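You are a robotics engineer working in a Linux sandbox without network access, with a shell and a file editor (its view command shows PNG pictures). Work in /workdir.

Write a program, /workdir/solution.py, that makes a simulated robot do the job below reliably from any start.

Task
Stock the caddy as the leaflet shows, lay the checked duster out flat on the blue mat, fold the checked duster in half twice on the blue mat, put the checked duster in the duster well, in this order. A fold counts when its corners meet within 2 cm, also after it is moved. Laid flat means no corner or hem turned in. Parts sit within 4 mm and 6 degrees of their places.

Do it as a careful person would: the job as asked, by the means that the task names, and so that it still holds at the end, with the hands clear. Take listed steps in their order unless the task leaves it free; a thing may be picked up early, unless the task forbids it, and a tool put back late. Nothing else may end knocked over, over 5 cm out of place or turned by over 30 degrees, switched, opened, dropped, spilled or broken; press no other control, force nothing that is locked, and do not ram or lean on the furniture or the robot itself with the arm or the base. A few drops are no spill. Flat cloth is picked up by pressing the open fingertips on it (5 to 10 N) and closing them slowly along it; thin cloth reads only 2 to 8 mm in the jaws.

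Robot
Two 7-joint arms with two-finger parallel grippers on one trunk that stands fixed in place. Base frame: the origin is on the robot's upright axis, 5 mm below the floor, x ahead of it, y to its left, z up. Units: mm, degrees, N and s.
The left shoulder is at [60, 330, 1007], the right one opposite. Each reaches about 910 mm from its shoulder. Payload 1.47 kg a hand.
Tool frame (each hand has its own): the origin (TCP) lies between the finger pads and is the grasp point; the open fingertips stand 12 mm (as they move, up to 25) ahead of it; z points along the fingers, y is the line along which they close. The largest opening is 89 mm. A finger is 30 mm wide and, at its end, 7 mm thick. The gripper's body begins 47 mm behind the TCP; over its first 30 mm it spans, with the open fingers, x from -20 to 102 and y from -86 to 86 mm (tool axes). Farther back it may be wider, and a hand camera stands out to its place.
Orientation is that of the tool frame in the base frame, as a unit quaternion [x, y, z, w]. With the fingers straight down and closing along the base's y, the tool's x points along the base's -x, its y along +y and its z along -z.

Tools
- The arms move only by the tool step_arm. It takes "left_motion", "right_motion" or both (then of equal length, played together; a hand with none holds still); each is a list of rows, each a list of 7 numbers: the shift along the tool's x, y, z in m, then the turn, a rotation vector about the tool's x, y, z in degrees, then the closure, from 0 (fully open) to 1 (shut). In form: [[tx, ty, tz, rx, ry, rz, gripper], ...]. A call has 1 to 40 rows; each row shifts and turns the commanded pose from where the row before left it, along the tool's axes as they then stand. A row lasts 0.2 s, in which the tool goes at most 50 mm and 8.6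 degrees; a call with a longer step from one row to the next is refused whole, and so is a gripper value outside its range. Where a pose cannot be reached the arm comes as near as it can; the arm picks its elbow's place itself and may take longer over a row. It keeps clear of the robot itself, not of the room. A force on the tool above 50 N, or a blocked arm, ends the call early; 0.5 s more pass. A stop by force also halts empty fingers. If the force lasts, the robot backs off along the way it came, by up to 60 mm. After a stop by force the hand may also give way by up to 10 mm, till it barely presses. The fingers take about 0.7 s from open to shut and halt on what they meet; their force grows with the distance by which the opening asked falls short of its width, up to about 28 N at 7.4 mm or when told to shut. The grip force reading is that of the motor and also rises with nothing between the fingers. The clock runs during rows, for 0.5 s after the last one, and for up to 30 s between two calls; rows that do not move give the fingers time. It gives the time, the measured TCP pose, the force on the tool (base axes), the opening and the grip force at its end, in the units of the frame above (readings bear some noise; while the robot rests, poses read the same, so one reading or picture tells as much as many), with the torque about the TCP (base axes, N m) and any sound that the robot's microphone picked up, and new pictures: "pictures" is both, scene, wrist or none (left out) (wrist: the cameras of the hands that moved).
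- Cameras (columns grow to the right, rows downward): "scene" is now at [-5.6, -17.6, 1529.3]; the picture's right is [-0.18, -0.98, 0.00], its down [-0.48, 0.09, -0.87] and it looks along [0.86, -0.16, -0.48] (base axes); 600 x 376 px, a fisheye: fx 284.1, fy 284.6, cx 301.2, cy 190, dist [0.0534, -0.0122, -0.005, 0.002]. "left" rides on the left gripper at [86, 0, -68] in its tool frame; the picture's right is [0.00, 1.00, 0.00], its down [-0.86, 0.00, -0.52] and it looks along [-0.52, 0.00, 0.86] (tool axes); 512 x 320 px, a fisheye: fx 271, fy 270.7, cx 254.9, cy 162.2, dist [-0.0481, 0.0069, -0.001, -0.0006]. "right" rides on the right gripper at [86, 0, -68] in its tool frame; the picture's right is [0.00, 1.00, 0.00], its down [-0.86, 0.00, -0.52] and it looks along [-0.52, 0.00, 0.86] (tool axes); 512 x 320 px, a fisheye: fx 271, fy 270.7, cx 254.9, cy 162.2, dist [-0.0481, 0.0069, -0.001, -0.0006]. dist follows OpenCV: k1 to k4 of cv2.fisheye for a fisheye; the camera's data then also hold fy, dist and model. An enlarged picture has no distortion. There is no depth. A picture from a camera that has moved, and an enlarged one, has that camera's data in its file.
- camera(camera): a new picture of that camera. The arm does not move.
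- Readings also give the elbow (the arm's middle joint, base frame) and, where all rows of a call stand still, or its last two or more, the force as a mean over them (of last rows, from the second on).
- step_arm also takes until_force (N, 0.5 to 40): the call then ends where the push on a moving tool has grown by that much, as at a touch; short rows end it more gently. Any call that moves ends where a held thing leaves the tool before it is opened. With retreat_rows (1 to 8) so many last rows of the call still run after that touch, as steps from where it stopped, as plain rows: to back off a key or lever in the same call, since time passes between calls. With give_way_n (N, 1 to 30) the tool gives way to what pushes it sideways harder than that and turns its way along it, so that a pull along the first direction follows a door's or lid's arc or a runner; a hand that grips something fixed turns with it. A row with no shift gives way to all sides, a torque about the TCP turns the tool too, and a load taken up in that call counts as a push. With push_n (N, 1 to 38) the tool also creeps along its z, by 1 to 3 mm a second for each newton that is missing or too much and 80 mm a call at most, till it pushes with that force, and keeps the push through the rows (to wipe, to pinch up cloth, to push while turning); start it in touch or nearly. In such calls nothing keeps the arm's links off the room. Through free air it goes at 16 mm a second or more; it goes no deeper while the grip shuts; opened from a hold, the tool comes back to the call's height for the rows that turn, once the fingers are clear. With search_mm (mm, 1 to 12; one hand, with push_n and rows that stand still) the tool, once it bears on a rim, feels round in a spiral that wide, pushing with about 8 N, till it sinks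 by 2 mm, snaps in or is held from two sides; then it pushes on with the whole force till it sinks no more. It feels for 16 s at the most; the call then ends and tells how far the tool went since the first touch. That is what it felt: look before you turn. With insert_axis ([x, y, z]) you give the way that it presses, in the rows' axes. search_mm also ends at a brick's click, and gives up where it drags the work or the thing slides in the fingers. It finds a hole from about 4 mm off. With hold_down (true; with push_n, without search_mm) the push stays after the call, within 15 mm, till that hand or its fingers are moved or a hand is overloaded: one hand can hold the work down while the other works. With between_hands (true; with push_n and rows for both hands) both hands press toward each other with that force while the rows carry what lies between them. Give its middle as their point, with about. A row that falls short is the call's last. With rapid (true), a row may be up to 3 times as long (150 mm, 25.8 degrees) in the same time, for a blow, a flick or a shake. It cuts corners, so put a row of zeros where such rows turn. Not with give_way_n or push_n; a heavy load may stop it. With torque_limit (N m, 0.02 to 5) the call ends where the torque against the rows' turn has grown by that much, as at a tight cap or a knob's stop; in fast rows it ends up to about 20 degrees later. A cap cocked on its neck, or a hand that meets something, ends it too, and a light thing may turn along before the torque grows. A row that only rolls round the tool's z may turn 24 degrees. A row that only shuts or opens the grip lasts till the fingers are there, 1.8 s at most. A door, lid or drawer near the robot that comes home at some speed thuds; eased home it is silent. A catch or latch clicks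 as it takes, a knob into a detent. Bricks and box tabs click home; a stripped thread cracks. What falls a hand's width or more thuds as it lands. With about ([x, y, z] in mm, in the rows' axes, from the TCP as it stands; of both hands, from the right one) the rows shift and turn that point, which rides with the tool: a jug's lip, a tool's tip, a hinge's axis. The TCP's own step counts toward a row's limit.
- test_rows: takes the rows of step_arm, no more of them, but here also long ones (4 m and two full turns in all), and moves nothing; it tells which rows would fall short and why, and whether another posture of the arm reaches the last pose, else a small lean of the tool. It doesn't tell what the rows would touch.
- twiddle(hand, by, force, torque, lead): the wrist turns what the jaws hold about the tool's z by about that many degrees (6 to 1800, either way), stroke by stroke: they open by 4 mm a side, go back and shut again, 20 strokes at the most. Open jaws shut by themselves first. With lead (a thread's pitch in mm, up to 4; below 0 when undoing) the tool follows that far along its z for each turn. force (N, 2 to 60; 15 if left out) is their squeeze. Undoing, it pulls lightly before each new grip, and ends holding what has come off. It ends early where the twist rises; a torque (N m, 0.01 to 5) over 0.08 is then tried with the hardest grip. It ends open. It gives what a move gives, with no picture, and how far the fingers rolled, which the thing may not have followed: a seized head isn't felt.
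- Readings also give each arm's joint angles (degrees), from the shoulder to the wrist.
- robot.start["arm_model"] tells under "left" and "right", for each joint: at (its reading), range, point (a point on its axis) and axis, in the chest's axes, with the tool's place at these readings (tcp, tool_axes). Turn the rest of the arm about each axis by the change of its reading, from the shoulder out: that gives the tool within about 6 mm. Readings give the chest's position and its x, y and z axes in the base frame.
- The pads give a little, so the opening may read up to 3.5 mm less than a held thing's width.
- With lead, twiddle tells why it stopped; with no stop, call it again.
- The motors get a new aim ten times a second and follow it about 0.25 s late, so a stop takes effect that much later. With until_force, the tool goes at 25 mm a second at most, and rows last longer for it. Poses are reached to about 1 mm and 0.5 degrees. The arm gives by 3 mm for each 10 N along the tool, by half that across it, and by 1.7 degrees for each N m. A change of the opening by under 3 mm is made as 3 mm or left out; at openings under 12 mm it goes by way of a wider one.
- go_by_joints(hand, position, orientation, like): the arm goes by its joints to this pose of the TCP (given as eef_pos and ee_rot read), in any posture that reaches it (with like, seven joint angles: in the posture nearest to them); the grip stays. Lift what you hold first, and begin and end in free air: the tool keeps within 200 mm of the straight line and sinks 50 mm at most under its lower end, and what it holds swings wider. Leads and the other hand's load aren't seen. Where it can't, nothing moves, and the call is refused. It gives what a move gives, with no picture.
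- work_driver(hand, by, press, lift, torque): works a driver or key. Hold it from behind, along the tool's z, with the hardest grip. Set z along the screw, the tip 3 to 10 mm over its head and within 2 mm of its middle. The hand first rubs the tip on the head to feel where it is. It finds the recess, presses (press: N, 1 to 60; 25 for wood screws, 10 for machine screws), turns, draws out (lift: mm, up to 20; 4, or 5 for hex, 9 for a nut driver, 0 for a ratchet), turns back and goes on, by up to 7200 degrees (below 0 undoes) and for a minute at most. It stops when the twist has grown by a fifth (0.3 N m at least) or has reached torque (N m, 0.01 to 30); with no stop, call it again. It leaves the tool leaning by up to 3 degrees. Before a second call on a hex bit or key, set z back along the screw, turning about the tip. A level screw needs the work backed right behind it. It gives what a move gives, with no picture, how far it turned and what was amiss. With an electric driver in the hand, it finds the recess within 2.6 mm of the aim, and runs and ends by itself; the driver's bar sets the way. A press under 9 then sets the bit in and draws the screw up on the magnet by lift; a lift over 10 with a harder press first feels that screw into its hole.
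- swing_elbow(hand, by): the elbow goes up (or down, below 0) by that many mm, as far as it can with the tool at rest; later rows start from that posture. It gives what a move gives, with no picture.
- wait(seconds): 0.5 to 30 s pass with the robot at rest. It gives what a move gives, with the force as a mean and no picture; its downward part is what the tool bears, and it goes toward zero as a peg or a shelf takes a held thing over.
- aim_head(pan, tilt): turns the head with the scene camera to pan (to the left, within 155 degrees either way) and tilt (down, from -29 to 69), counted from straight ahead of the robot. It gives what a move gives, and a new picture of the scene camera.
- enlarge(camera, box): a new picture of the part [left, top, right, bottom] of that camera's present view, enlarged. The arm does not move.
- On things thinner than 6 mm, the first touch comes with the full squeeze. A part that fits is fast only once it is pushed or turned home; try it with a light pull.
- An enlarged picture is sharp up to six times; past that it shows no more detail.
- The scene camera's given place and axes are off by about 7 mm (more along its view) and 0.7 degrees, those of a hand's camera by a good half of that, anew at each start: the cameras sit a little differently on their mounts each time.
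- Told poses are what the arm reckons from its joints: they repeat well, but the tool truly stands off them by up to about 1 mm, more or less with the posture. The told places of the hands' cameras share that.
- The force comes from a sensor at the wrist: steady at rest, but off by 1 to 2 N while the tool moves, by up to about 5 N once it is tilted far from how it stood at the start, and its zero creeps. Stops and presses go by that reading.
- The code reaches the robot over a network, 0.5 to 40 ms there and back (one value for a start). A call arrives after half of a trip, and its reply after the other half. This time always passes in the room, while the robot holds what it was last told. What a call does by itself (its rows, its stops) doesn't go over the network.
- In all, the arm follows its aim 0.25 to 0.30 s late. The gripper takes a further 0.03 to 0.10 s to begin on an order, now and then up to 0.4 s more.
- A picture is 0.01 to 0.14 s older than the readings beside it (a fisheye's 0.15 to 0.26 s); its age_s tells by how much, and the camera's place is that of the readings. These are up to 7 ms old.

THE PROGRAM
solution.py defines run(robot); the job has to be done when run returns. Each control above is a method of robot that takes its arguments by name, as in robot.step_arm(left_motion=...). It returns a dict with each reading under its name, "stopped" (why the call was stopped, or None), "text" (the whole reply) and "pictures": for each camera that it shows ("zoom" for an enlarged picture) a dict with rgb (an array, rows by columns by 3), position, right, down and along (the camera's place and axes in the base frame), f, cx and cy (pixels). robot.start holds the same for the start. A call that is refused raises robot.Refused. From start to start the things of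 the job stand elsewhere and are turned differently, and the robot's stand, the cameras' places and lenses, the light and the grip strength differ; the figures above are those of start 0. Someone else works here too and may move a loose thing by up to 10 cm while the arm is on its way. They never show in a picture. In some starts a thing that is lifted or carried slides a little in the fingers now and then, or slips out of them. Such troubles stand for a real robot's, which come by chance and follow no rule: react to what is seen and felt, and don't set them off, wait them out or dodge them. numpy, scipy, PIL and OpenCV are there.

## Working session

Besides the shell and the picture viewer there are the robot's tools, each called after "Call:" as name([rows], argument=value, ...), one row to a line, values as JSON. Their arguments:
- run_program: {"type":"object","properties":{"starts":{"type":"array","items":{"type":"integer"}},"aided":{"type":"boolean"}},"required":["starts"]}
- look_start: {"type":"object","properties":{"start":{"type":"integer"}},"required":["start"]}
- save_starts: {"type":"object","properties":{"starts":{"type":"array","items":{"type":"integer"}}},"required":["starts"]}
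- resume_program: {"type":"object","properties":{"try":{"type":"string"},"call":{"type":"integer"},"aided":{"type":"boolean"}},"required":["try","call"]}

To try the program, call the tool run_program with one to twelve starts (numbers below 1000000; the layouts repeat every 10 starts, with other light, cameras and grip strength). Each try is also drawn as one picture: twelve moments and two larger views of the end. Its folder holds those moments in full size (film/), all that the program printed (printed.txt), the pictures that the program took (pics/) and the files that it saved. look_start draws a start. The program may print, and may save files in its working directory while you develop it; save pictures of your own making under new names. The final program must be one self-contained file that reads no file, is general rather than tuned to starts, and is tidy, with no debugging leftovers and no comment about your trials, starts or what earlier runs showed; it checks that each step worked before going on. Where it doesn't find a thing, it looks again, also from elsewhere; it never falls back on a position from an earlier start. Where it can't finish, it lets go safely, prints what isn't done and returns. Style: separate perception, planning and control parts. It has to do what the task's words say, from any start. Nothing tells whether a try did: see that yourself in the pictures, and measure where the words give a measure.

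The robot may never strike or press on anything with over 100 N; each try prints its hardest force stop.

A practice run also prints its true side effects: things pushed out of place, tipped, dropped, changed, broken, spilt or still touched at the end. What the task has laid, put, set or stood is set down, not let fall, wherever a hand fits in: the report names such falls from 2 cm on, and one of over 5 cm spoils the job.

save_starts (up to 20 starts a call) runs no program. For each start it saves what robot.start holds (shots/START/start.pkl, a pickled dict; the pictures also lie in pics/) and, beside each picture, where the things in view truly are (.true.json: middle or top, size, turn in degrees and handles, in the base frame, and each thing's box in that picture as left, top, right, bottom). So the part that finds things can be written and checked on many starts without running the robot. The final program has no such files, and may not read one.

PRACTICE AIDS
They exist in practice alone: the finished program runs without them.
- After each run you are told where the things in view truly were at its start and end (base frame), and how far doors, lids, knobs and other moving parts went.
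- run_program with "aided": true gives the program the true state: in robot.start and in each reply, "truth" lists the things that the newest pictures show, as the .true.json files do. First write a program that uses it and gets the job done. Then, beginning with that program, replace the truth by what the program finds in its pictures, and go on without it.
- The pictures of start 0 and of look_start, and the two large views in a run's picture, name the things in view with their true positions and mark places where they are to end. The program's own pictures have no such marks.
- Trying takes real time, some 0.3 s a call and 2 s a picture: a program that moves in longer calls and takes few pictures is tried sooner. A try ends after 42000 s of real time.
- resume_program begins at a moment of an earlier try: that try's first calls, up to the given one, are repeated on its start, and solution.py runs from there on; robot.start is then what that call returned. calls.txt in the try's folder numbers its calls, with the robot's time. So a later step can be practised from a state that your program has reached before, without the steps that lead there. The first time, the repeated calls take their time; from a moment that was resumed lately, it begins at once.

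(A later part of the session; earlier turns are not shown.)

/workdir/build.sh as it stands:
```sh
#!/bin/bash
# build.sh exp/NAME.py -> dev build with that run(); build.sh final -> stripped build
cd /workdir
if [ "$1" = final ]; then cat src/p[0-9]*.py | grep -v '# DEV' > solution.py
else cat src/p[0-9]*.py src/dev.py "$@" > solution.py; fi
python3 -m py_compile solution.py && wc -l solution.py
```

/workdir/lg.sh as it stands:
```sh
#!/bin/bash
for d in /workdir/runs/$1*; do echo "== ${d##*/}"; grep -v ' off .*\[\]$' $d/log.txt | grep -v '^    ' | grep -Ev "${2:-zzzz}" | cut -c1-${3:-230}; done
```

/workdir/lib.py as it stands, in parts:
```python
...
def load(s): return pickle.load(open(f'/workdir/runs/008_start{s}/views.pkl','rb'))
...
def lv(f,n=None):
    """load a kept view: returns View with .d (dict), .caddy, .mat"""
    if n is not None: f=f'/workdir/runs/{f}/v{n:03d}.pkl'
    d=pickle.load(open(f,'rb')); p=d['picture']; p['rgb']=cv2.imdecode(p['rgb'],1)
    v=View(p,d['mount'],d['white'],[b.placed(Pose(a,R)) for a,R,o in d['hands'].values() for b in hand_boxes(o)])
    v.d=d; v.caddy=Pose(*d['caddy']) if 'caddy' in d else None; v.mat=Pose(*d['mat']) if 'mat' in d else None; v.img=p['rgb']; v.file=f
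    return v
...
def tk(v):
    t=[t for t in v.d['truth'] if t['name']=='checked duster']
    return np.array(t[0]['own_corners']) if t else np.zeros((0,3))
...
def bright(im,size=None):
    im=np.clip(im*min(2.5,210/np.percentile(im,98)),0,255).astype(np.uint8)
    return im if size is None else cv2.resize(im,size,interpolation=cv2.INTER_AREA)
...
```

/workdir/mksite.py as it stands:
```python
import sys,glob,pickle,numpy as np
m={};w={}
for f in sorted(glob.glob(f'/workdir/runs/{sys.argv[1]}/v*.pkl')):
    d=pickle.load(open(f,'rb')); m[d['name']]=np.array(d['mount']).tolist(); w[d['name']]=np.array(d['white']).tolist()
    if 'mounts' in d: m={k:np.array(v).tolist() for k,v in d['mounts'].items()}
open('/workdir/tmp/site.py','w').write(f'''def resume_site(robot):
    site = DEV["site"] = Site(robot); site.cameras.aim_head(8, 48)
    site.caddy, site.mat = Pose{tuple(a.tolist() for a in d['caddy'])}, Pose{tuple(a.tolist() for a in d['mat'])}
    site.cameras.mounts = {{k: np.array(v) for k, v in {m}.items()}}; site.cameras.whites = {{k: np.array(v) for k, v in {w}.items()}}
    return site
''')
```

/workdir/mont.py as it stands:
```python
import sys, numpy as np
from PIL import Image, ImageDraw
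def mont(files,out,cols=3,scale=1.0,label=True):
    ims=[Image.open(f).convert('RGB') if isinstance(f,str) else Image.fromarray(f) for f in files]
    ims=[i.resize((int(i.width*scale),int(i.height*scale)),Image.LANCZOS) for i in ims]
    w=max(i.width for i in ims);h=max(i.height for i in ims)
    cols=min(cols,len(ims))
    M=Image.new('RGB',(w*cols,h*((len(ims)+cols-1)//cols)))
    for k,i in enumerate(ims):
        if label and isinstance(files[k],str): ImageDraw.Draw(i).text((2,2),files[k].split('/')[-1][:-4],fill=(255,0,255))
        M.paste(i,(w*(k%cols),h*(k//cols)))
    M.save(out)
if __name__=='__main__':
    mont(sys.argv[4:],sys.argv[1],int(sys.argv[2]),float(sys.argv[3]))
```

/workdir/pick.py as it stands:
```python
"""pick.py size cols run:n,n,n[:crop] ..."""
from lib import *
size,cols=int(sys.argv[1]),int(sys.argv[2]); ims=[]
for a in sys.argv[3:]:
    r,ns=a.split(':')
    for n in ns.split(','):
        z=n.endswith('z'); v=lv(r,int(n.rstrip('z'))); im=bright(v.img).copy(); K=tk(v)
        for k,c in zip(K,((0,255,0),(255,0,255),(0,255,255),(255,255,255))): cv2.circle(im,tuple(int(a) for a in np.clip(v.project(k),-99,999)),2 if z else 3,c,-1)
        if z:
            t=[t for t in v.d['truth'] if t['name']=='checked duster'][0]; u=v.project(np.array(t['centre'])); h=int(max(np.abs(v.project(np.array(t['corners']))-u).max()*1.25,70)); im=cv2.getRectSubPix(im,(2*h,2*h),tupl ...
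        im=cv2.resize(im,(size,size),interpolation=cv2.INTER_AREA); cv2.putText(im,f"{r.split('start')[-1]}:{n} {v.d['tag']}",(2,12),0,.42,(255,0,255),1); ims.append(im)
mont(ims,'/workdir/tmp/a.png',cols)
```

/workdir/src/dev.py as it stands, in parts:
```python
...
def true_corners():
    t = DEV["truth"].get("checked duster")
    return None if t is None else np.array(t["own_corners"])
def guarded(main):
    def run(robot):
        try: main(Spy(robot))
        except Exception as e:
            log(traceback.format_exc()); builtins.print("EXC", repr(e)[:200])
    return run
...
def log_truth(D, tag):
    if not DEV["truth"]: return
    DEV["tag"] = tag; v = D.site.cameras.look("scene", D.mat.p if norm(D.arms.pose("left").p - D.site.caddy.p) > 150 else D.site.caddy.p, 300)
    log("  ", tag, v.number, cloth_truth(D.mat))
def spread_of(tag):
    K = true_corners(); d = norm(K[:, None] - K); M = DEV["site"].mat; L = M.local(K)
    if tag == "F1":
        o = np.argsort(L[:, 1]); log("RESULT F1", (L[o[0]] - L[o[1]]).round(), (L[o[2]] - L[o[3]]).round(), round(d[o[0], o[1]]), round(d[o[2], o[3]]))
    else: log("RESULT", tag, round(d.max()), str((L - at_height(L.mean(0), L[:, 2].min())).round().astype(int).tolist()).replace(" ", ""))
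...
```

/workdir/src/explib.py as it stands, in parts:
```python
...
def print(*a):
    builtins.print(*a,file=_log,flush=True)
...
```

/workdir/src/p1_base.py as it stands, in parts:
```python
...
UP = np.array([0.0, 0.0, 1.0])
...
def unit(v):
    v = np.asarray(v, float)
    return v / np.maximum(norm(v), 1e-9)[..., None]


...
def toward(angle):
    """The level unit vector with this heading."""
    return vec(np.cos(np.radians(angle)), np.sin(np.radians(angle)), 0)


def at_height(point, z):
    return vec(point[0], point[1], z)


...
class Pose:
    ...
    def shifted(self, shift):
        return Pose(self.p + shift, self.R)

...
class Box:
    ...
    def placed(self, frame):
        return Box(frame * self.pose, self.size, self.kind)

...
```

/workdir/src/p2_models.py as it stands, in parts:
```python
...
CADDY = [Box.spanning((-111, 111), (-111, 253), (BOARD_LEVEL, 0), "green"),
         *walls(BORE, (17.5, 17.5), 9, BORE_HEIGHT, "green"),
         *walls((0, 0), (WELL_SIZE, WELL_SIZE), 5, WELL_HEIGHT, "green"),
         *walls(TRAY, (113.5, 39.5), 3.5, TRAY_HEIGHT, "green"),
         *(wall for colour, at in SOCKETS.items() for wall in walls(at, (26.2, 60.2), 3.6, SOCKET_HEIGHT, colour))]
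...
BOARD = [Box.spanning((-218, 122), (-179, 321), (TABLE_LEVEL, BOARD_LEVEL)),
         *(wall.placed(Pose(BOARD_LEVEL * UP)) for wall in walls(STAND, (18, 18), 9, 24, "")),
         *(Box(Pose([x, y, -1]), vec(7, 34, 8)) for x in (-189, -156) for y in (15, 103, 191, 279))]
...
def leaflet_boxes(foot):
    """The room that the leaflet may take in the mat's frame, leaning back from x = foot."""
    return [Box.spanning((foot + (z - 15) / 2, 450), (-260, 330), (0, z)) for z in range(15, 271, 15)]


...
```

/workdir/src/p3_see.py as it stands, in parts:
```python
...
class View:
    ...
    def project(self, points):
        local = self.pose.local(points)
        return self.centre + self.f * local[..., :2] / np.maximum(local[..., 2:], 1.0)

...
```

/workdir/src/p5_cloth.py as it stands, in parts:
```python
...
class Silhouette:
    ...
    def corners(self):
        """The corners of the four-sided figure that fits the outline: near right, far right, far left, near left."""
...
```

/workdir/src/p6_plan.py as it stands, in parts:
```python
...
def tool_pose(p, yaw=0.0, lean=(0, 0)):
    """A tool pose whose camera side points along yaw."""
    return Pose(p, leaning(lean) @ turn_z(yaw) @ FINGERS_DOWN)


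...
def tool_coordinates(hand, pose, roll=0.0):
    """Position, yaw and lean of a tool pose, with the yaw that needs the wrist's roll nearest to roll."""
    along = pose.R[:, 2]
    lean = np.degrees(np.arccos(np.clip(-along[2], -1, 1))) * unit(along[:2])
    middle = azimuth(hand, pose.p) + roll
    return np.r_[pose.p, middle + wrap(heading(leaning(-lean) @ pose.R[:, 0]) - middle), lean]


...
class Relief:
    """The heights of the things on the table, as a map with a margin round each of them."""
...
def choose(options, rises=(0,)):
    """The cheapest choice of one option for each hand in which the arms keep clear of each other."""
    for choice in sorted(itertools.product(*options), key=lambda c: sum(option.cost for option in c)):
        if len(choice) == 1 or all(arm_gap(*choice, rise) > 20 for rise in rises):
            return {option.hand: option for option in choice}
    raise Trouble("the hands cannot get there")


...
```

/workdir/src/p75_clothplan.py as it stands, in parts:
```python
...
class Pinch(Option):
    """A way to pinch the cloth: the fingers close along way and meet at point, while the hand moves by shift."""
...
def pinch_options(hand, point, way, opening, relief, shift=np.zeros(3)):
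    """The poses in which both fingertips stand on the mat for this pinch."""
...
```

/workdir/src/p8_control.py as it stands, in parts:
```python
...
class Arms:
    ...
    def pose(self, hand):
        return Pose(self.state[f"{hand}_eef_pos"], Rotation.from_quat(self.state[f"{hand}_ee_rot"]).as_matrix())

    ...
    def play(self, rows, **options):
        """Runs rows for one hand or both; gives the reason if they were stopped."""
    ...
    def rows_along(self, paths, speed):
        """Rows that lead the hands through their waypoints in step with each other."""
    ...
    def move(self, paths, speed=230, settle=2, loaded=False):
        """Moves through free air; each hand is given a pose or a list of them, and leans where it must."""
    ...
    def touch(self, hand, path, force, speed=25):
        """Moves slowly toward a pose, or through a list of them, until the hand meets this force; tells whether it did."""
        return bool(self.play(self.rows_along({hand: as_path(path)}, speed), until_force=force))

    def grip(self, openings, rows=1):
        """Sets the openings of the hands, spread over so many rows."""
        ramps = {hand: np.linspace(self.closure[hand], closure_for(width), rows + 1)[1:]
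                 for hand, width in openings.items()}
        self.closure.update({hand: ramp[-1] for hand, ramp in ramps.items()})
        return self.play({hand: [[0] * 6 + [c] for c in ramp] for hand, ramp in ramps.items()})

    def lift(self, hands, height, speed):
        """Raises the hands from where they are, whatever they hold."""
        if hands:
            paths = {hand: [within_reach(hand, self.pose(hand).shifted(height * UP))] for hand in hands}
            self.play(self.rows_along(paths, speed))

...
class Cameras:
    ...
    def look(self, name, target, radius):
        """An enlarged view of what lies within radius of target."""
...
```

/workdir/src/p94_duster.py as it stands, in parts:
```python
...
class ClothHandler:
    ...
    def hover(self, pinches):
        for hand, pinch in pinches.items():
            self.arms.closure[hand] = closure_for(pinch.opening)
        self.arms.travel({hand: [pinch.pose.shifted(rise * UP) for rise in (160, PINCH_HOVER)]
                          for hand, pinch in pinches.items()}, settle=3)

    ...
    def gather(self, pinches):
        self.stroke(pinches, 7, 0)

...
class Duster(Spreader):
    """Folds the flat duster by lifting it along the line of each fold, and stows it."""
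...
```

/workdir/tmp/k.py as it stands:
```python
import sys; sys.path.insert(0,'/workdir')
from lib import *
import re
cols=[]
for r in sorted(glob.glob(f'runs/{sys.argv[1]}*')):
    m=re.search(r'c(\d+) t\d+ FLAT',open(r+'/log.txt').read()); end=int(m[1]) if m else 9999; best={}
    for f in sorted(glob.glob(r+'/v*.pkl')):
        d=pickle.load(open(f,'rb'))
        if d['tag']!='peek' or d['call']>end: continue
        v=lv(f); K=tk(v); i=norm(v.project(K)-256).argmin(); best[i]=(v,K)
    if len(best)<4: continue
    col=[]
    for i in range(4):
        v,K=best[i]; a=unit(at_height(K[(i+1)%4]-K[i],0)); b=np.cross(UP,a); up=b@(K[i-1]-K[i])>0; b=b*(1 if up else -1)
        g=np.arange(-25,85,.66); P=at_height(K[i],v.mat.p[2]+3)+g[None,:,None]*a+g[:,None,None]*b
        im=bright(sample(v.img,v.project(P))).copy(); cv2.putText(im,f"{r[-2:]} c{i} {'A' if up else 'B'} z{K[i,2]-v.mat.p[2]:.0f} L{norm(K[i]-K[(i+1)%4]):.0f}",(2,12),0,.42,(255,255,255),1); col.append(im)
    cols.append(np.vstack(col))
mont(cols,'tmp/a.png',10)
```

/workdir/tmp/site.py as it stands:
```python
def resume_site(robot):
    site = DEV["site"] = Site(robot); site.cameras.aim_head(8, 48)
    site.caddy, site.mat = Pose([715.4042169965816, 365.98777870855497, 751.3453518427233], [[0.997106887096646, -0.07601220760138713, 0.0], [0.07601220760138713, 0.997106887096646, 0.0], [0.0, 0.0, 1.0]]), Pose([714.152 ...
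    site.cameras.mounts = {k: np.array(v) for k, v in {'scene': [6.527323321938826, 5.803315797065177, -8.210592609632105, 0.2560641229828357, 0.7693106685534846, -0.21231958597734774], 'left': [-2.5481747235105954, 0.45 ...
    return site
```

View /workdir/tmp/a.png

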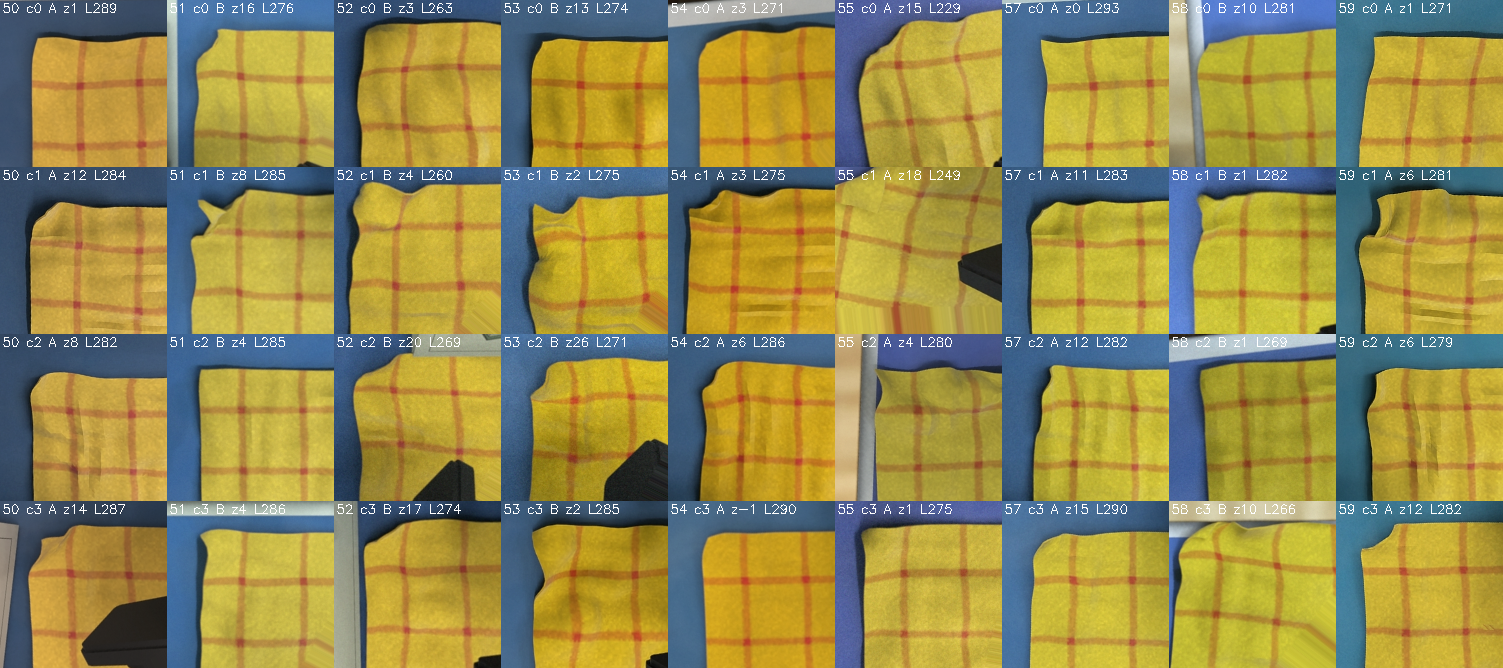

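```bash
cd /workdir && for r in 013_start1 013_start5 013_start6; do echo $r; grep -v ' off \|^    ' runs/$r/log.txt | head -7 | cut -c1-170; done; python3 - <<'E'
from lib import *
ims=[]
for r in sorted(glob.glob('runs/040*')):
    for f in sorted(glob.glob(r+'/v*.pkl')):
        d=pickle.load(open(f,'rb'))
        if d['tag']=='hover':
            v=lv(f); K=tk(v); u=v.project(K[1]); im=bright(v.img).copy(); cv2.circle(im,tuple(int(a) for a in u),2,(0,255,0),-1); ims.append(cv2.resize(cv2.getRectSubPix(im,(240,240),tuple(map(float,u))),(280,280))); break
mont(ims,'tmp/a.png',5)
E
```

```text
013_start1
c4 t7 head 0.96 [ 5.4  2.8  3.1  0.1 -0.1 -0.5]
c6 t10 snap 3 heap [[-25,34,1],[-94,-2,6],[29,-138,1],[37,24,2]] 0.30 51
c10 t24 pinch right [-69.   0.   0.] 4.30 op 2.00
c13 t33 snap 4 tail [[-66,97,1],[-68,-156,13],[-47,36,1],[-64,213,2]] 0.48 44
c17 t47 pinch left [-17.   0.   0.] 0.70 op 2.70
c19 t57 width 383.16 [ 0.2  4.4 -0.2] 3.20 2.40
c20 t57 snap 5 taut [[-93,6,139],[-66,-209,283],[-51,-13,182],[-59,187,299]] 0.37 321
013_start5
c4 t7 head 0.98 [ 5.5  1.2  2.3 -0.7 -0.4  0. ]
c6 t9 snap 3 heap [[10,23,1],[-22,-48,16],[158,-61,1],[78,56,1]] 0.29 48
c10 t20 pinch right [-55.   0.   0.] 5.60 op 3.20
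c13 t29 snap 4 tail [[-55,-107,1],[-44,-152,75],[24,57,1],[-155,128,1]] 0.44 75
c17 t39 pinch left [35.  0.  0.] 1.40 op 2.40
c19 t46 width 312.99 [-0.3  3.8 -0.1] 2.40 3.20
c20 t46 snap 5 taut [[-64,-31,192],[-45,-131,344],[-1,33,154],[-65,192,296]] 0.39 344
013_start6
c4 t7 head 1.00 [ 3.2  1.7 -8.8  0.6 -1.4 -0. ]
c6 t10 snap 3 heap [[-26,73,1],[-95,32,10],[12,-114,1],[49,54,3]] 0.30 56
c10 t24 pinch right [64.  0.  0.] 1.80 op 2.90
c13 t33 snap 4 tail [[-42,-21,17],[-74,-149,60],[-57,42,3],[40,81,2]] 0.27 60
c13 t33 Traceback (most recent call last):
  File "solution.py", line 1145, in run
  File "solution.py", line 1241, in run
```

View /workdir/tmp/a.png

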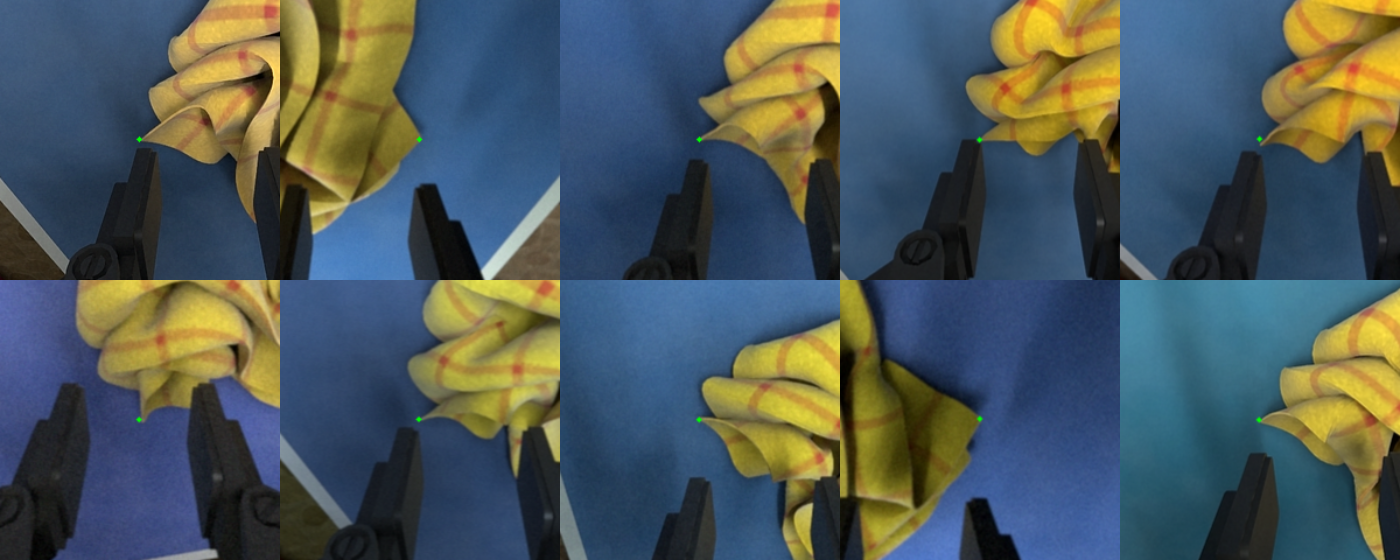

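```bash
cd /workdir; python3 mksite.py 040_start54 && cat > exp/r2.py <<'E'
def main(robot):
    site = resume_site(robot); D = Duster(site); arms = D.arms
    sheet = D.look(); K = true_corners(); l, r = at_height((K[0] + K[3]) / 2, D.mat.p[2]), at_height((K[1] + K[2]) / 2, D.mat.p[2])
    way = unit(l - r); middle = (l + r) / 2 + 70 * np.cross(way, UP)
    P = choose([pinch_options("right", middle, way, 36, D.relief)]); p = P["right"]
    D.hover(P); D.gather(P); log_truth(D, "pinched")
    for s, z in ((0, 60), (0, 110), (0, 160), (25, 120), (60, 80), (100, 40), (150, 15), (170, 3)):
        arms.move({"right": p.pose.shifted(z * UP - s * way)}, speed=100); log_truth(D, "down")
    arms.grip({"right": 16}); arms.lift(P, 30, 50); arms.lift(P, 150, 200); D.look(); spread_of("F2")
run = guarded(main)
E
./build.sh tmp/site.py exp/r2.py
```

```text
2305 solution.py
```

Call:
resume_program(try="040_start54", call=216, aided=true)

```text
start 54: the program ran to its end; ended at 505 s after 34 calls; force stops 0; side effects: none; picture: runs/041_start54/film.png
truly, at the start (base frame, mm): chalk carton middle [520.0, 564.0, 801.0], turned 79.0 degrees; chalk carton middle [561.0, 451.0, 801.0], turned -90.0 degrees; chalk carton middle [553.0, 174.0, 801.0], turned 165.0 degrees; chalk carton middle [562.0, 275.0, 801.0], turned -90.0 degrees; board rubber middle [626.0, 75.0, 776.0], turned 177.0 degrees; chalk holder middle [716.0, 105.0, 810.0], turned -90.0 degrees; checked duster middle [763.0, -196.0, 764.0], its own corners [[747.0, -144.0, 748.0], [671.0, -176.0, 763.0], [808.0, -312.0, 748.0], [799.0, -149.0, 753.0]], 29% lying open; blue mat top [705.0, -169.0, 747.0], turned -90.0 degrees; duster well top [735.0, 260.0, 763.0], turned -90.0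 degrees; caddy kit board middle [687.0, 331.0, 765.0], turned -90.0 degrees; blackboard caddy middle [735.0, 331.0, 776.0], turned -90.0 degrees
truly, at the end (base frame, mm): chalk carton middle [758.0, 475.0, 806.0], turned 90.0 degrees; chalk carton middle [653.0, 475.0, 806.0], turned -90.0 degrees; chalk carton middle [810.0, 475.0, 806.0], turned -90.0 degrees; chalk carton middle [705.0, 475.0, 806.0], turned -90.0 degrees; board rubber middle [780.0, 398.0, 781.0], turned -90.0 degrees; chalk holder middle [666.0, 397.0, 817.0], turned -77.0 degrees; checked duster middle [660.0, -218.0, 753.0], its own corners [[596.0, -152.0, 752.0], [604.0, -173.0, 748.0], [590.0, -156.0, 749.0], [611.0, -143.0, 748.0]], 24% lying open; blue mat top [705.0, -169.0, 747.0], turned -90.0 degrees; duster well top [735.0, 261.0, 763.0], turned -90.0 degrees; caddy kit board middle [687.0, 331.0, 765.0], turned -90.0 degrees; blackboard caddy middle [735.0, 332.0, 776.0], turned -90.0 degrees
```

```bash
cd /workdir; ./lg.sh 041 restore 170; python3 pick.py 300 5 041_start54:3z,4z,5z,6z,7z,8z,9z,10z,11z,12z
```

```text
== 041_start54
c5 t471 LOOK 1 share 0.53 [135 294 158 293] rag 10 | [[-110,196,0],[-103,-77,4],[-103,-88,-2],[-104,203,-2]] open 0.49 top 8
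c5 t471 foot 190.00 115 215.00
c7 t472 LOOK 2 share 0.53 [135 294 158 293] rag 10 | [[-110,196,0],[-103,-77,4],[-103,-88,-2],[-104,203,-2]] open 0.49 top 8
c12 t486 gather 2 [[right [-35.   59.4] [1. 0. 0.] 36 4.30]] [[-0.6 -1.5  8.1]]
c13 t486    pinched 3 [[-108,183,0],[-99,-61,5],[-100,-72,-2],[-102,190,-2]] open 0.44 top 24
c15 t487    down 4 [[-114,150,0],[-106,-31,4],[-108,-41,-2],[-109,156,-2]] open 0.35 top 75
c17 t489    down 5 [[-112,86,-1],[-109,30,5],[-112,22,-2],[-107,93,-2]] open 0.19 top 124
c19 t491    down 6 [[-109,79,34],[-94,48,36],[-98,64,26],[-90,70,20]] open 0.08 top 173
c21 t492    down 7 [[-111,48,0],[-96,25,3],[-100,46,-2],[-89,55,-2]] open 0.1 top 134
c23 t494    down 8 [[-114,52,-2],[-94,22,-2],[-100,44,-2],[-87,56,-2]] open 0.16 top 93
c25 t496    down 9 [[-113,53,-2],[-93,21,-2],[-100,44,-2],[-86,56,-2]] open 0.22 top 53
c27 t497    down 10 [[-110,34,0],[-97,6,-2],[-110,26,-1],[-92,43,-2]] open 0.24 top 28
c29 t499    down 11 [[-108,16,3],[-99,-6,-2],[-113,11,-1],[-92,24,-2]] open 0.24 top 19
c34 t505 LOOK 12 share 0.27 [155 141 153 151] rag 9 | [[-108,16,2],[-100,-5,-2],[-114,12,-1],[-93,25,-2]] open 0.24 top 15
c34 t505 RESULT F2 31 [[-4,4,4],[4,-17,0],[-10,0,1],[11,13,0]]
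```

View /workdir/tmp/a.png

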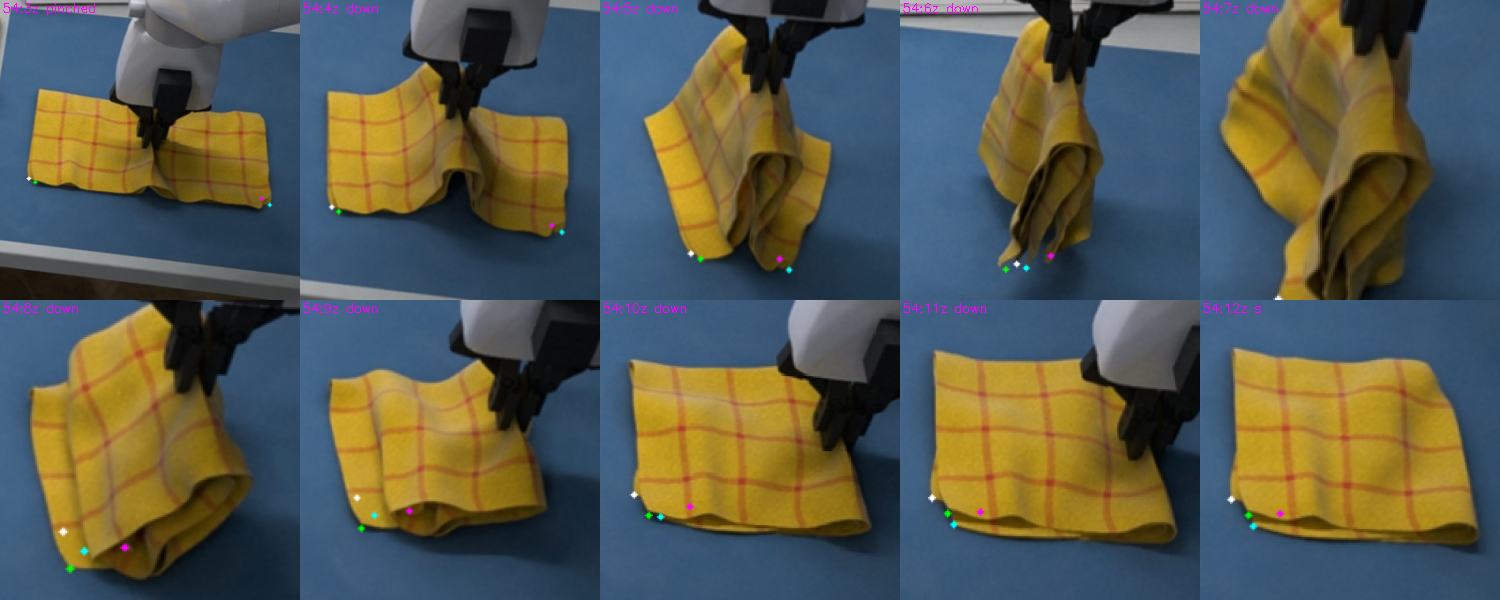

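```bash
cd /workdir && cat > exp/r2.py <<'E'
def main(robot):
    site = resume_site(robot); D = Duster(site); arms = D.arms
    sheet = D.look(); K = true_corners(); o = np.argsort(K[:, 1]); r, l = at_height(K[o[:2]].mean(0), D.mat.p[2]), at_height(K[o[2:]].mean(0), D.mat.p[2])
    way = unit(l - r); ahead = np.cross(way, UP); far = (sheet.corners[1].p + sheet.corners[2].p) / 2
    P = choose([pinch_options("left", (l + r) / 2 + 5 * ahead, way, 36, D.relief), pinch_options("right", far - 12 * ahead, way, 36, D.relief)][:NH])
    D.hover(P); D.gather(P); log_truth(D, "pinched")
    for s, z in ((0, 110), (0, 160), (25, 120), (100, 40), (150, 15), (170, 3)):
        arms.move({h: p.pose.shifted(z * UP - s * way) for h, p in P.items()}, speed=100, loaded=True)
        if z in (110, 160, 40): log_truth(D, "down")
    arms.grip({h: 16 for h in P}); arms.lift(P, 30, 50); arms.lift(P, 150, 200); D.look(); spread_of("F2")
run = guarded(main)
NH = 2
E
./build.sh tmp/site.py exp/r2.py
```

```text
2307 solution.py
```

Call:
resume_program(try="040_start54", call=216, aided=true)

```text
start 54: the program ran to its end; ended at 473 s after 7 calls; force stops 0; side effects: none; picture: runs/042_start54/film.png
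truly, at the start (base frame, mm): chalk carton middle [520.0, 564.0, 801.0], turned 79.0 degrees; chalk carton middle [561.0, 451.0, 801.0], turned -90.0 degrees; chalk carton middle [553.0, 174.0, 801.0], turned 165.0 degrees; chalk carton middle [562.0, 275.0, 801.0], turned -90.0 degrees; board rubber middle [626.0, 75.0, 776.0], turned 177.0 degrees; chalk holder middle [716.0, 105.0, 810.0], turned -90.0 degrees; checked duster middle [763.0, -196.0, 764.0], its own corners [[747.0, -144.0, 748.0], [671.0, -176.0, 763.0], [808.0, -312.0, 748.0], [799.0, -149.0, 753.0]], 29% lying open; blue mat top [705.0, -169.0, 747.0], turned -90.0 degrees; duster well top [735.0, 260.0, 763.0], turned -90.0 degrees; caddy kit board middle [687.0, 331.0, 765.0], turned -90.0 degrees; blackboard caddy middle [735.0, 331.0, 776.0], turned -90.0 degrees
truly, at the end (base frame, mm): chalk carton middle [758.0, 475.0, 806.0], turned 90.0 degrees; chalk carton middle [653.0, 475.0, 806.0], turned -90.0 degrees; chalk carton middle [810.0, 475.0, 806.0], turned -90.0 degrees; chalk carton middle [705.0, 475.0, 806.0], turned -90.0 degrees; board rubber middle [780.0, 398.0, 781.0], turned -90.0 degrees; chalk holder middle [666.0, 397.0, 817.0], turned -77.0 degrees; checked duster middle [662.0, -112.0, 749.0], its own corners [[593.0, 28.0, 750.0], [601.0, -245.0, 754.0], [601.0, -256.0, 748.0], [599.0, 35.0, 748.0]], 49% lying open; blue mat top [705.0, -169.0, 747.0], turned -90.0 degrees; duster well top [735.0, 261.0, 763.0], turned -90.0 degrees; caddy kit board middle [687.0, 331.0, 765.0], turned -90.0 degrees; blackboard caddy middle [735.0, 332.0, 776.0], turned -90.0 degrees
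EXC Trouble('the hands cannot get there')
```

```bash
cd /workdir && sed -i 's/^NH = 2/NH = 1/' exp/r2.py && ./build.sh tmp/site.py exp/r2.py
```

```text
2307 solution.py
```

Call:
resume_program(try="040_start54", call=216, aided=true)

```text
start 54: the program ran to its end; ended at 505 s after 27 calls; force stops 0; side effects: none; picture: runs/043_start54/film.png
truly, at the start (base frame, mm): chalk carton middle [520.0, 564.0, 801.0], turned 79.0 degrees; chalk carton middle [561.0, 451.0, 801.0], turned -90.0 degrees; chalk carton middle [553.0, 174.0, 801.0], turned 165.0 degrees; chalk carton middle [562.0, 275.0, 801.0], turned -90.0 degrees; board rubber middle [626.0, 75.0, 776.0], turned 177.0 degrees; chalk holder middle [716.0, 105.0, 810.0], turned -90.0 degrees; checked duster middle [763.0, -196.0, 764.0], its own corners [[747.0, -144.0, 748.0], [671.0, -176.0, 763.0], [808.0, -312.0, 748.0], [799.0, -149.0, 753.0]], 29% lying open; blue mat top [705.0, -169.0, 747.0], turned -90.0 degrees; duster well top [735.0, 260.0, 763.0], turned -90.0 degrees; caddy kit board middle [687.0, 331.0, 765.0], turned -90.0 degrees; blackboard caddy middle [735.0, 331.0, 776.0], turned -90.0 degrees
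truly, at the end (base frame, mm): chalk carton middle [758.0, 475.0, 806.0], turned 90.0 degrees; chalk carton middle [653.0, 475.0, 806.0], turned -90.0 degrees; chalk carton middle [810.0, 475.0, 806.0], turned -90.0 degrees; chalk carton middle [705.0, 475.0, 806.0], turned -90.0 degrees; board rubber middle [780.0, 398.0, 781.0], turned -90.0 degrees; chalk holder middle [666.0, 397.0, 817.0], turned -77.0 degrees; checked duster middle [634.0, -219.0, 759.0], its own corners [[553.0, -200.0, 751.0], [580.0, -231.0, 748.0], [548.0, -206.0, 750.0], [585.0, -180.0, 751.0]], 23% lying open; blue mat top [705.0, -169.0, 747.0], turned -90.0 degrees; duster well top [735.0, 261.0, 763.0], turned -90.0 degrees; blackboard caddy middle [735.0, 332.0, 776.0], turned -90.0 degrees; caddy kit board middle [687.0, 331.0, 765.0], turned -90.0 degrees
```

```bash
cd /workdir; ./lg.sh '04[23]' 'restore|foot|LOOK [12] ' 170; python3 pick.py 300 5 042_start54:3z,4z,5z,6z,7z 043_start54:3z,4z,5z,6z,7z
```

```text
== 042_start54
c7 t472 Traceback (most recent call last):
  File "solution.py", line 2267, in run
  File "solution.py", line 2300, in main
  File "solution.py", line 1212, in choose
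<run_path>.Trouble: the hands cannot get there

== 043_start54
c12 t486 gather 2 [[left [-100.    58.5] [1. 0. 0.] 36 4.00]] [[-0.7  0.7  7.3]]
c13 t486    pinched 3 [[-122,178,0],[-127,-54,4],[-130,-65,-2],[-117,186,-2]] open 0.46 top 22
c15 t488    down 4 [[-147,76,5],[-157,34,15],[-167,34,-1],[-145,82,-2]] open 0.26 top 125
c17 t490    down 5 [[-140,57,48],[-145,25,56],[-168,35,48],[-126,55,33]] open 0.14 top 175
c20 t493    down 6 [[-133,22,0],[-115,-16,-2],[-147,8,1],[-115,41,1]] open 0.19 top 58
c27 t504 LOOK 7 share 0.26 [120 169 150 157] rag 8 | [[-151,-32,1],[-124,-63,-2],[-156,-38,0],[-119,-12,1]] open 0.23 top 32
c27 t504 RESULT F2 51 [[-13,4,3],[13,-27,0],[-19,-2,2],[19,24,3]]Traceback (most recent call last):
  File "/workdir/pick.py", line 7, in <module>
    z=n.endswith('z'); v=lv(r,int(n.rstrip('z'))); im=bright(v.img).copy(); K=tk(v)
                         ~~^^^^^^^^^^^^^^^^^^^^^^
  File "/workdir/lib.py", line 11, in lv
    d=pickle.load(open(f,'rb')); p=d['picture']; p['rgb']=cv2.imdecode(p['rgb'],1)
                  ~~~~^^^^^^^^
FileNotFoundError: [Errno 2] No such file or directory: '/workdir/runs/042_start54/v003.pkl'
```

View /workdir/tmp/a.png

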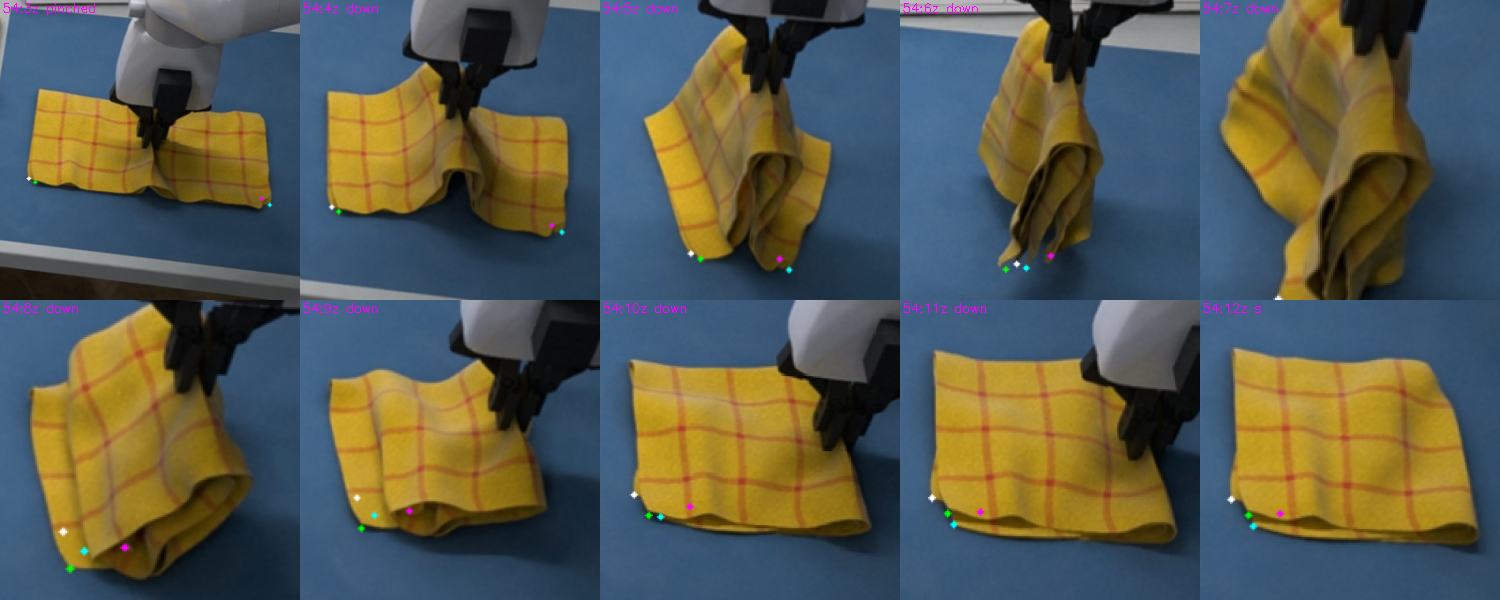

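```bash
cd /workdir && grep -n "HAND_BALLS\|ARM_RADIUS" -A3 src/p2_models.py | head -20; python3 - <<'E'
from lib import *
for r,n in (('040_start54',67),('040_start56',60),('040_start59',74)):
    v=lv(r,n); mat=v.mat; rel=Relief(mat,[b.placed(v.caddy) for b in CADDY+BOARD]+[b.placed(mat) for b in leaflet_boxes(175)])
    for ang in (0,15,30,45,60,75,90,105,120,135,150,165):
        c=mat([-20,min(110,-mat.p[1]),0]); line=toward(ang); way=np.cross(UP,line)
        try:
            P=choose([pinch_options("left",c+62*line,way,36,rel),pinch_options("right",c-62*line,way,36,rel)]); print(ang,[tool_coordinates(h,p.pose)[3:].round().astype(int).tolist() for h,p in P.items()],end='; ')
        except Trouble: print(ang,'-',end='; ')
    print()
E
```

```text
192:HAND_BALLS = np.array([(0, 0, 5, 24), (0, -25, -45, 32), (0, 25, -45, 32), (0, 0, -90, 48), (0, 0, -140, 48),
193-                       (0, 0, -195, 48), (0, 0, -247, 52), (-43, 0, -96, 26), (86, 0, -77, 28)], float)
194:ARM_RADIUS = 52.0
0 -; 15 -; 30 -; 45 -; 60 -; 75 [[75, -4, -15], [-105, 3, 12]]; 90 [[90, 0, -12], [-90, 0, 16]]; 105 [[105, 3, -12], [-75, -4, 15]]; 120 -; 135 -; 150 -; 165 -; 
0 -; 15 -; 30 -; 45 -; 60 -; 75 -; 90 [[-90, 0, -44], [-90, 0, 0]]; 105 [[-75, 11, -43], [-75, 0, 0]]; 120 [[-60, 18, -31], [-60, -6, 10]]; 135 -; 150 -; 165 -; 
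0 -; 15 -; 30 -; 45 -; 60 -; 75 [[75, -4, -15], [-105, 3, 12]]; 90 [[90, 0, -12], [-90, 0, 16]]; 105 [[105, 3, -12], [-75, -4, 15]]; 120 -; 135 -; 150 -; 165 -; 
```

```bash
cd /workdir && cat > exp/r3.py <<'E'
def main(robot):
    site = resume_site(robot); D = Duster(site); arms = D.arms
    sheet = D.look(); c = sheet.middle
    P = {"left": Pinch("left", tool_pose(c + 13 * UP, -90), 0, c, D.ahead, 85, np.zeros(3))}
    D.hover(P); arms.move({"left": P["left"].pose.shifted(12 * UP)}, speed=90); arms.touch("left", arms.pose("left").shifted(-25 * UP), 2, speed=12)
    z = arms.pose("left").p[2]
    rows = arms.rows_along({"left": [tool_pose(at_height(D.mat([-20, 90, 0]), z), 0)]}, 30); arms.play(rows, push_n=3)
    arms.lift(P, 150, 150); sheet = D.look(); K = true_corners()
    o = np.argsort(K[:, 0]); n, f = at_height(K[o[:2]].mean(0), D.mat.p[2]), at_height(K[o[2:]].mean(0), D.mat.p[2])
    way = unit(f - n); side = np.cross(UP, way); mid = (n + f) / 2; w = ((sheet.corners[2].p + sheet.corners[3].p) / 2 - mid) @ side
    P = choose([pinch_options("right", mid + 4 * side, way, 36, D.relief), pinch_options("left", mid + (w - 10) * side, way, 36, D.relief)])
    D.hover(P); D.gather(P); log_truth(D, "pinched")
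    for s, z in ((0, 110), (-100, 160), (-75, 120), (0, 40), (50, 15), (70, 3)):
        arms.move({h: p.pose.shifted(z * UP + s * way) for h, p in P.items()}, speed=100, loaded=True)
        if z in (110, 160, 40): log_truth(D, "down")
    arms.grip({h: 16 for h in P}); arms.lift(P, 30, 50); arms.lift(P, 150, 200); D.look(); spread_of("F2")
run = guarded(main)
E
./build.sh tmp/site.py exp/r3.py
```

```text
2312 solution.py
```

Call:
resume_program(try="040_start54", call=216, aided=true)

```text
start 54: the program ran to its end; ended at 488 s after 14 calls; force stops 0; side effects: none; picture: runs/044_start54/film.png
truly, at the start (base frame, mm): chalk carton middle [520.0, 564.0, 801.0], turned 79.0 degrees; chalk carton middle [561.0, 451.0, 801.0], turned -90.0 degrees; chalk carton middle [553.0, 174.0, 801.0], turned 165.0 degrees; chalk carton middle [562.0, 275.0, 801.0], turned -90.0 degrees; board rubber middle [626.0, 75.0, 776.0], turned 177.0 degrees; chalk holder middle [716.0, 105.0, 810.0], turned -90.0 degrees; checked duster middle [763.0, -196.0, 764.0], its own corners [[747.0, -144.0, 748.0], [671.0, -176.0, 763.0], [808.0, -312.0, 748.0], [799.0, -149.0, 753.0]], 29% lying open; blue mat top [705.0, -169.0, 747.0], turned -90.0 degrees; duster well top [735.0, 260.0, 763.0], turned -90.0 degrees; caddy kit board middle [687.0, 331.0, 765.0], turned -90.0 degrees; blackboard caddy middle [735.0, 331.0, 776.0], turned -90.0 degrees
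truly, at the end (base frame, mm): chalk carton middle [758.0, 475.0, 806.0], turned 90.0 degrees; chalk carton middle [653.0, 475.0, 806.0], turned -90.0 degrees; chalk carton middle [810.0, 475.0, 806.0], turned -90.0 degrees; chalk carton middle [705.0, 475.0, 806.0], turned -90.0 degrees; board rubber middle [780.0, 398.0, 781.0], turned -90.0 degrees; chalk holder middle [666.0, 397.0, 817.0], turned -77.0 degrees; checked duster middle [661.0, -119.0, 749.0], its own corners [[585.0, 12.0, 751.0], [602.0, -246.0, 755.0], [601.0, -255.0, 748.0], [590.0, 19.0, 748.0]], 48% lying open; blue mat top [705.0, -169.0, 747.0], turned -90.0 degrees; duster well top [735.0, 261.0, 763.0], turned -90.0 degrees; caddy kit board middle [687.0, 331.0, 765.0], turned -90.0 degrees; blackboard caddy middle [735.0, 332.0, 776.0], turned -90.0 degrees
EXC Trouble('the hands cannot get there')
```

```bash
cd /workdir; ./lg.sh '044' 'restore|foot|LOOK [12] ' 190; python3 pick.py 250 6 044_start54:3z,4z,5z,6z,7z,8z
```

```text
== 044_start54
c14 t488 LOOK 3 share 0.51 [141 296 149 277] rag 4 | [[-118,180,1],[-102,-78,5],[-103,-87,-2],[-113,187,-2]] open 0.48 top 7
c14 t488 Traceback (most recent call last):
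  File "solution.py", line 2267, in run
  File "solution.py", line 2306, in main
  File "solution.py", line 1212, in choose
<run_path>.Trouble: the hands cannot get there
Traceback (most recent call last):
  File "/workdir/pick.py", line 7, in <module>
    z=n.endswith('z'); v=lv(r,int(n.rstrip('z'))); im=bright(v.img).copy(); K=tk(v)
                         ~~^^^^^^^^^^^^^^^^^^^^^^
  File "/workdir/lib.py", line 11, in lv
    d=pickle.load(open(f,'rb')); p=d['picture']; p['rgb']=cv2.imdecode(p['rgb'],1)
                  ~~~~^^^^^^^^
FileNotFoundError: [Errno 2] No such file or directory: '/workdir/runs/044_start54/v004.pkl'
```

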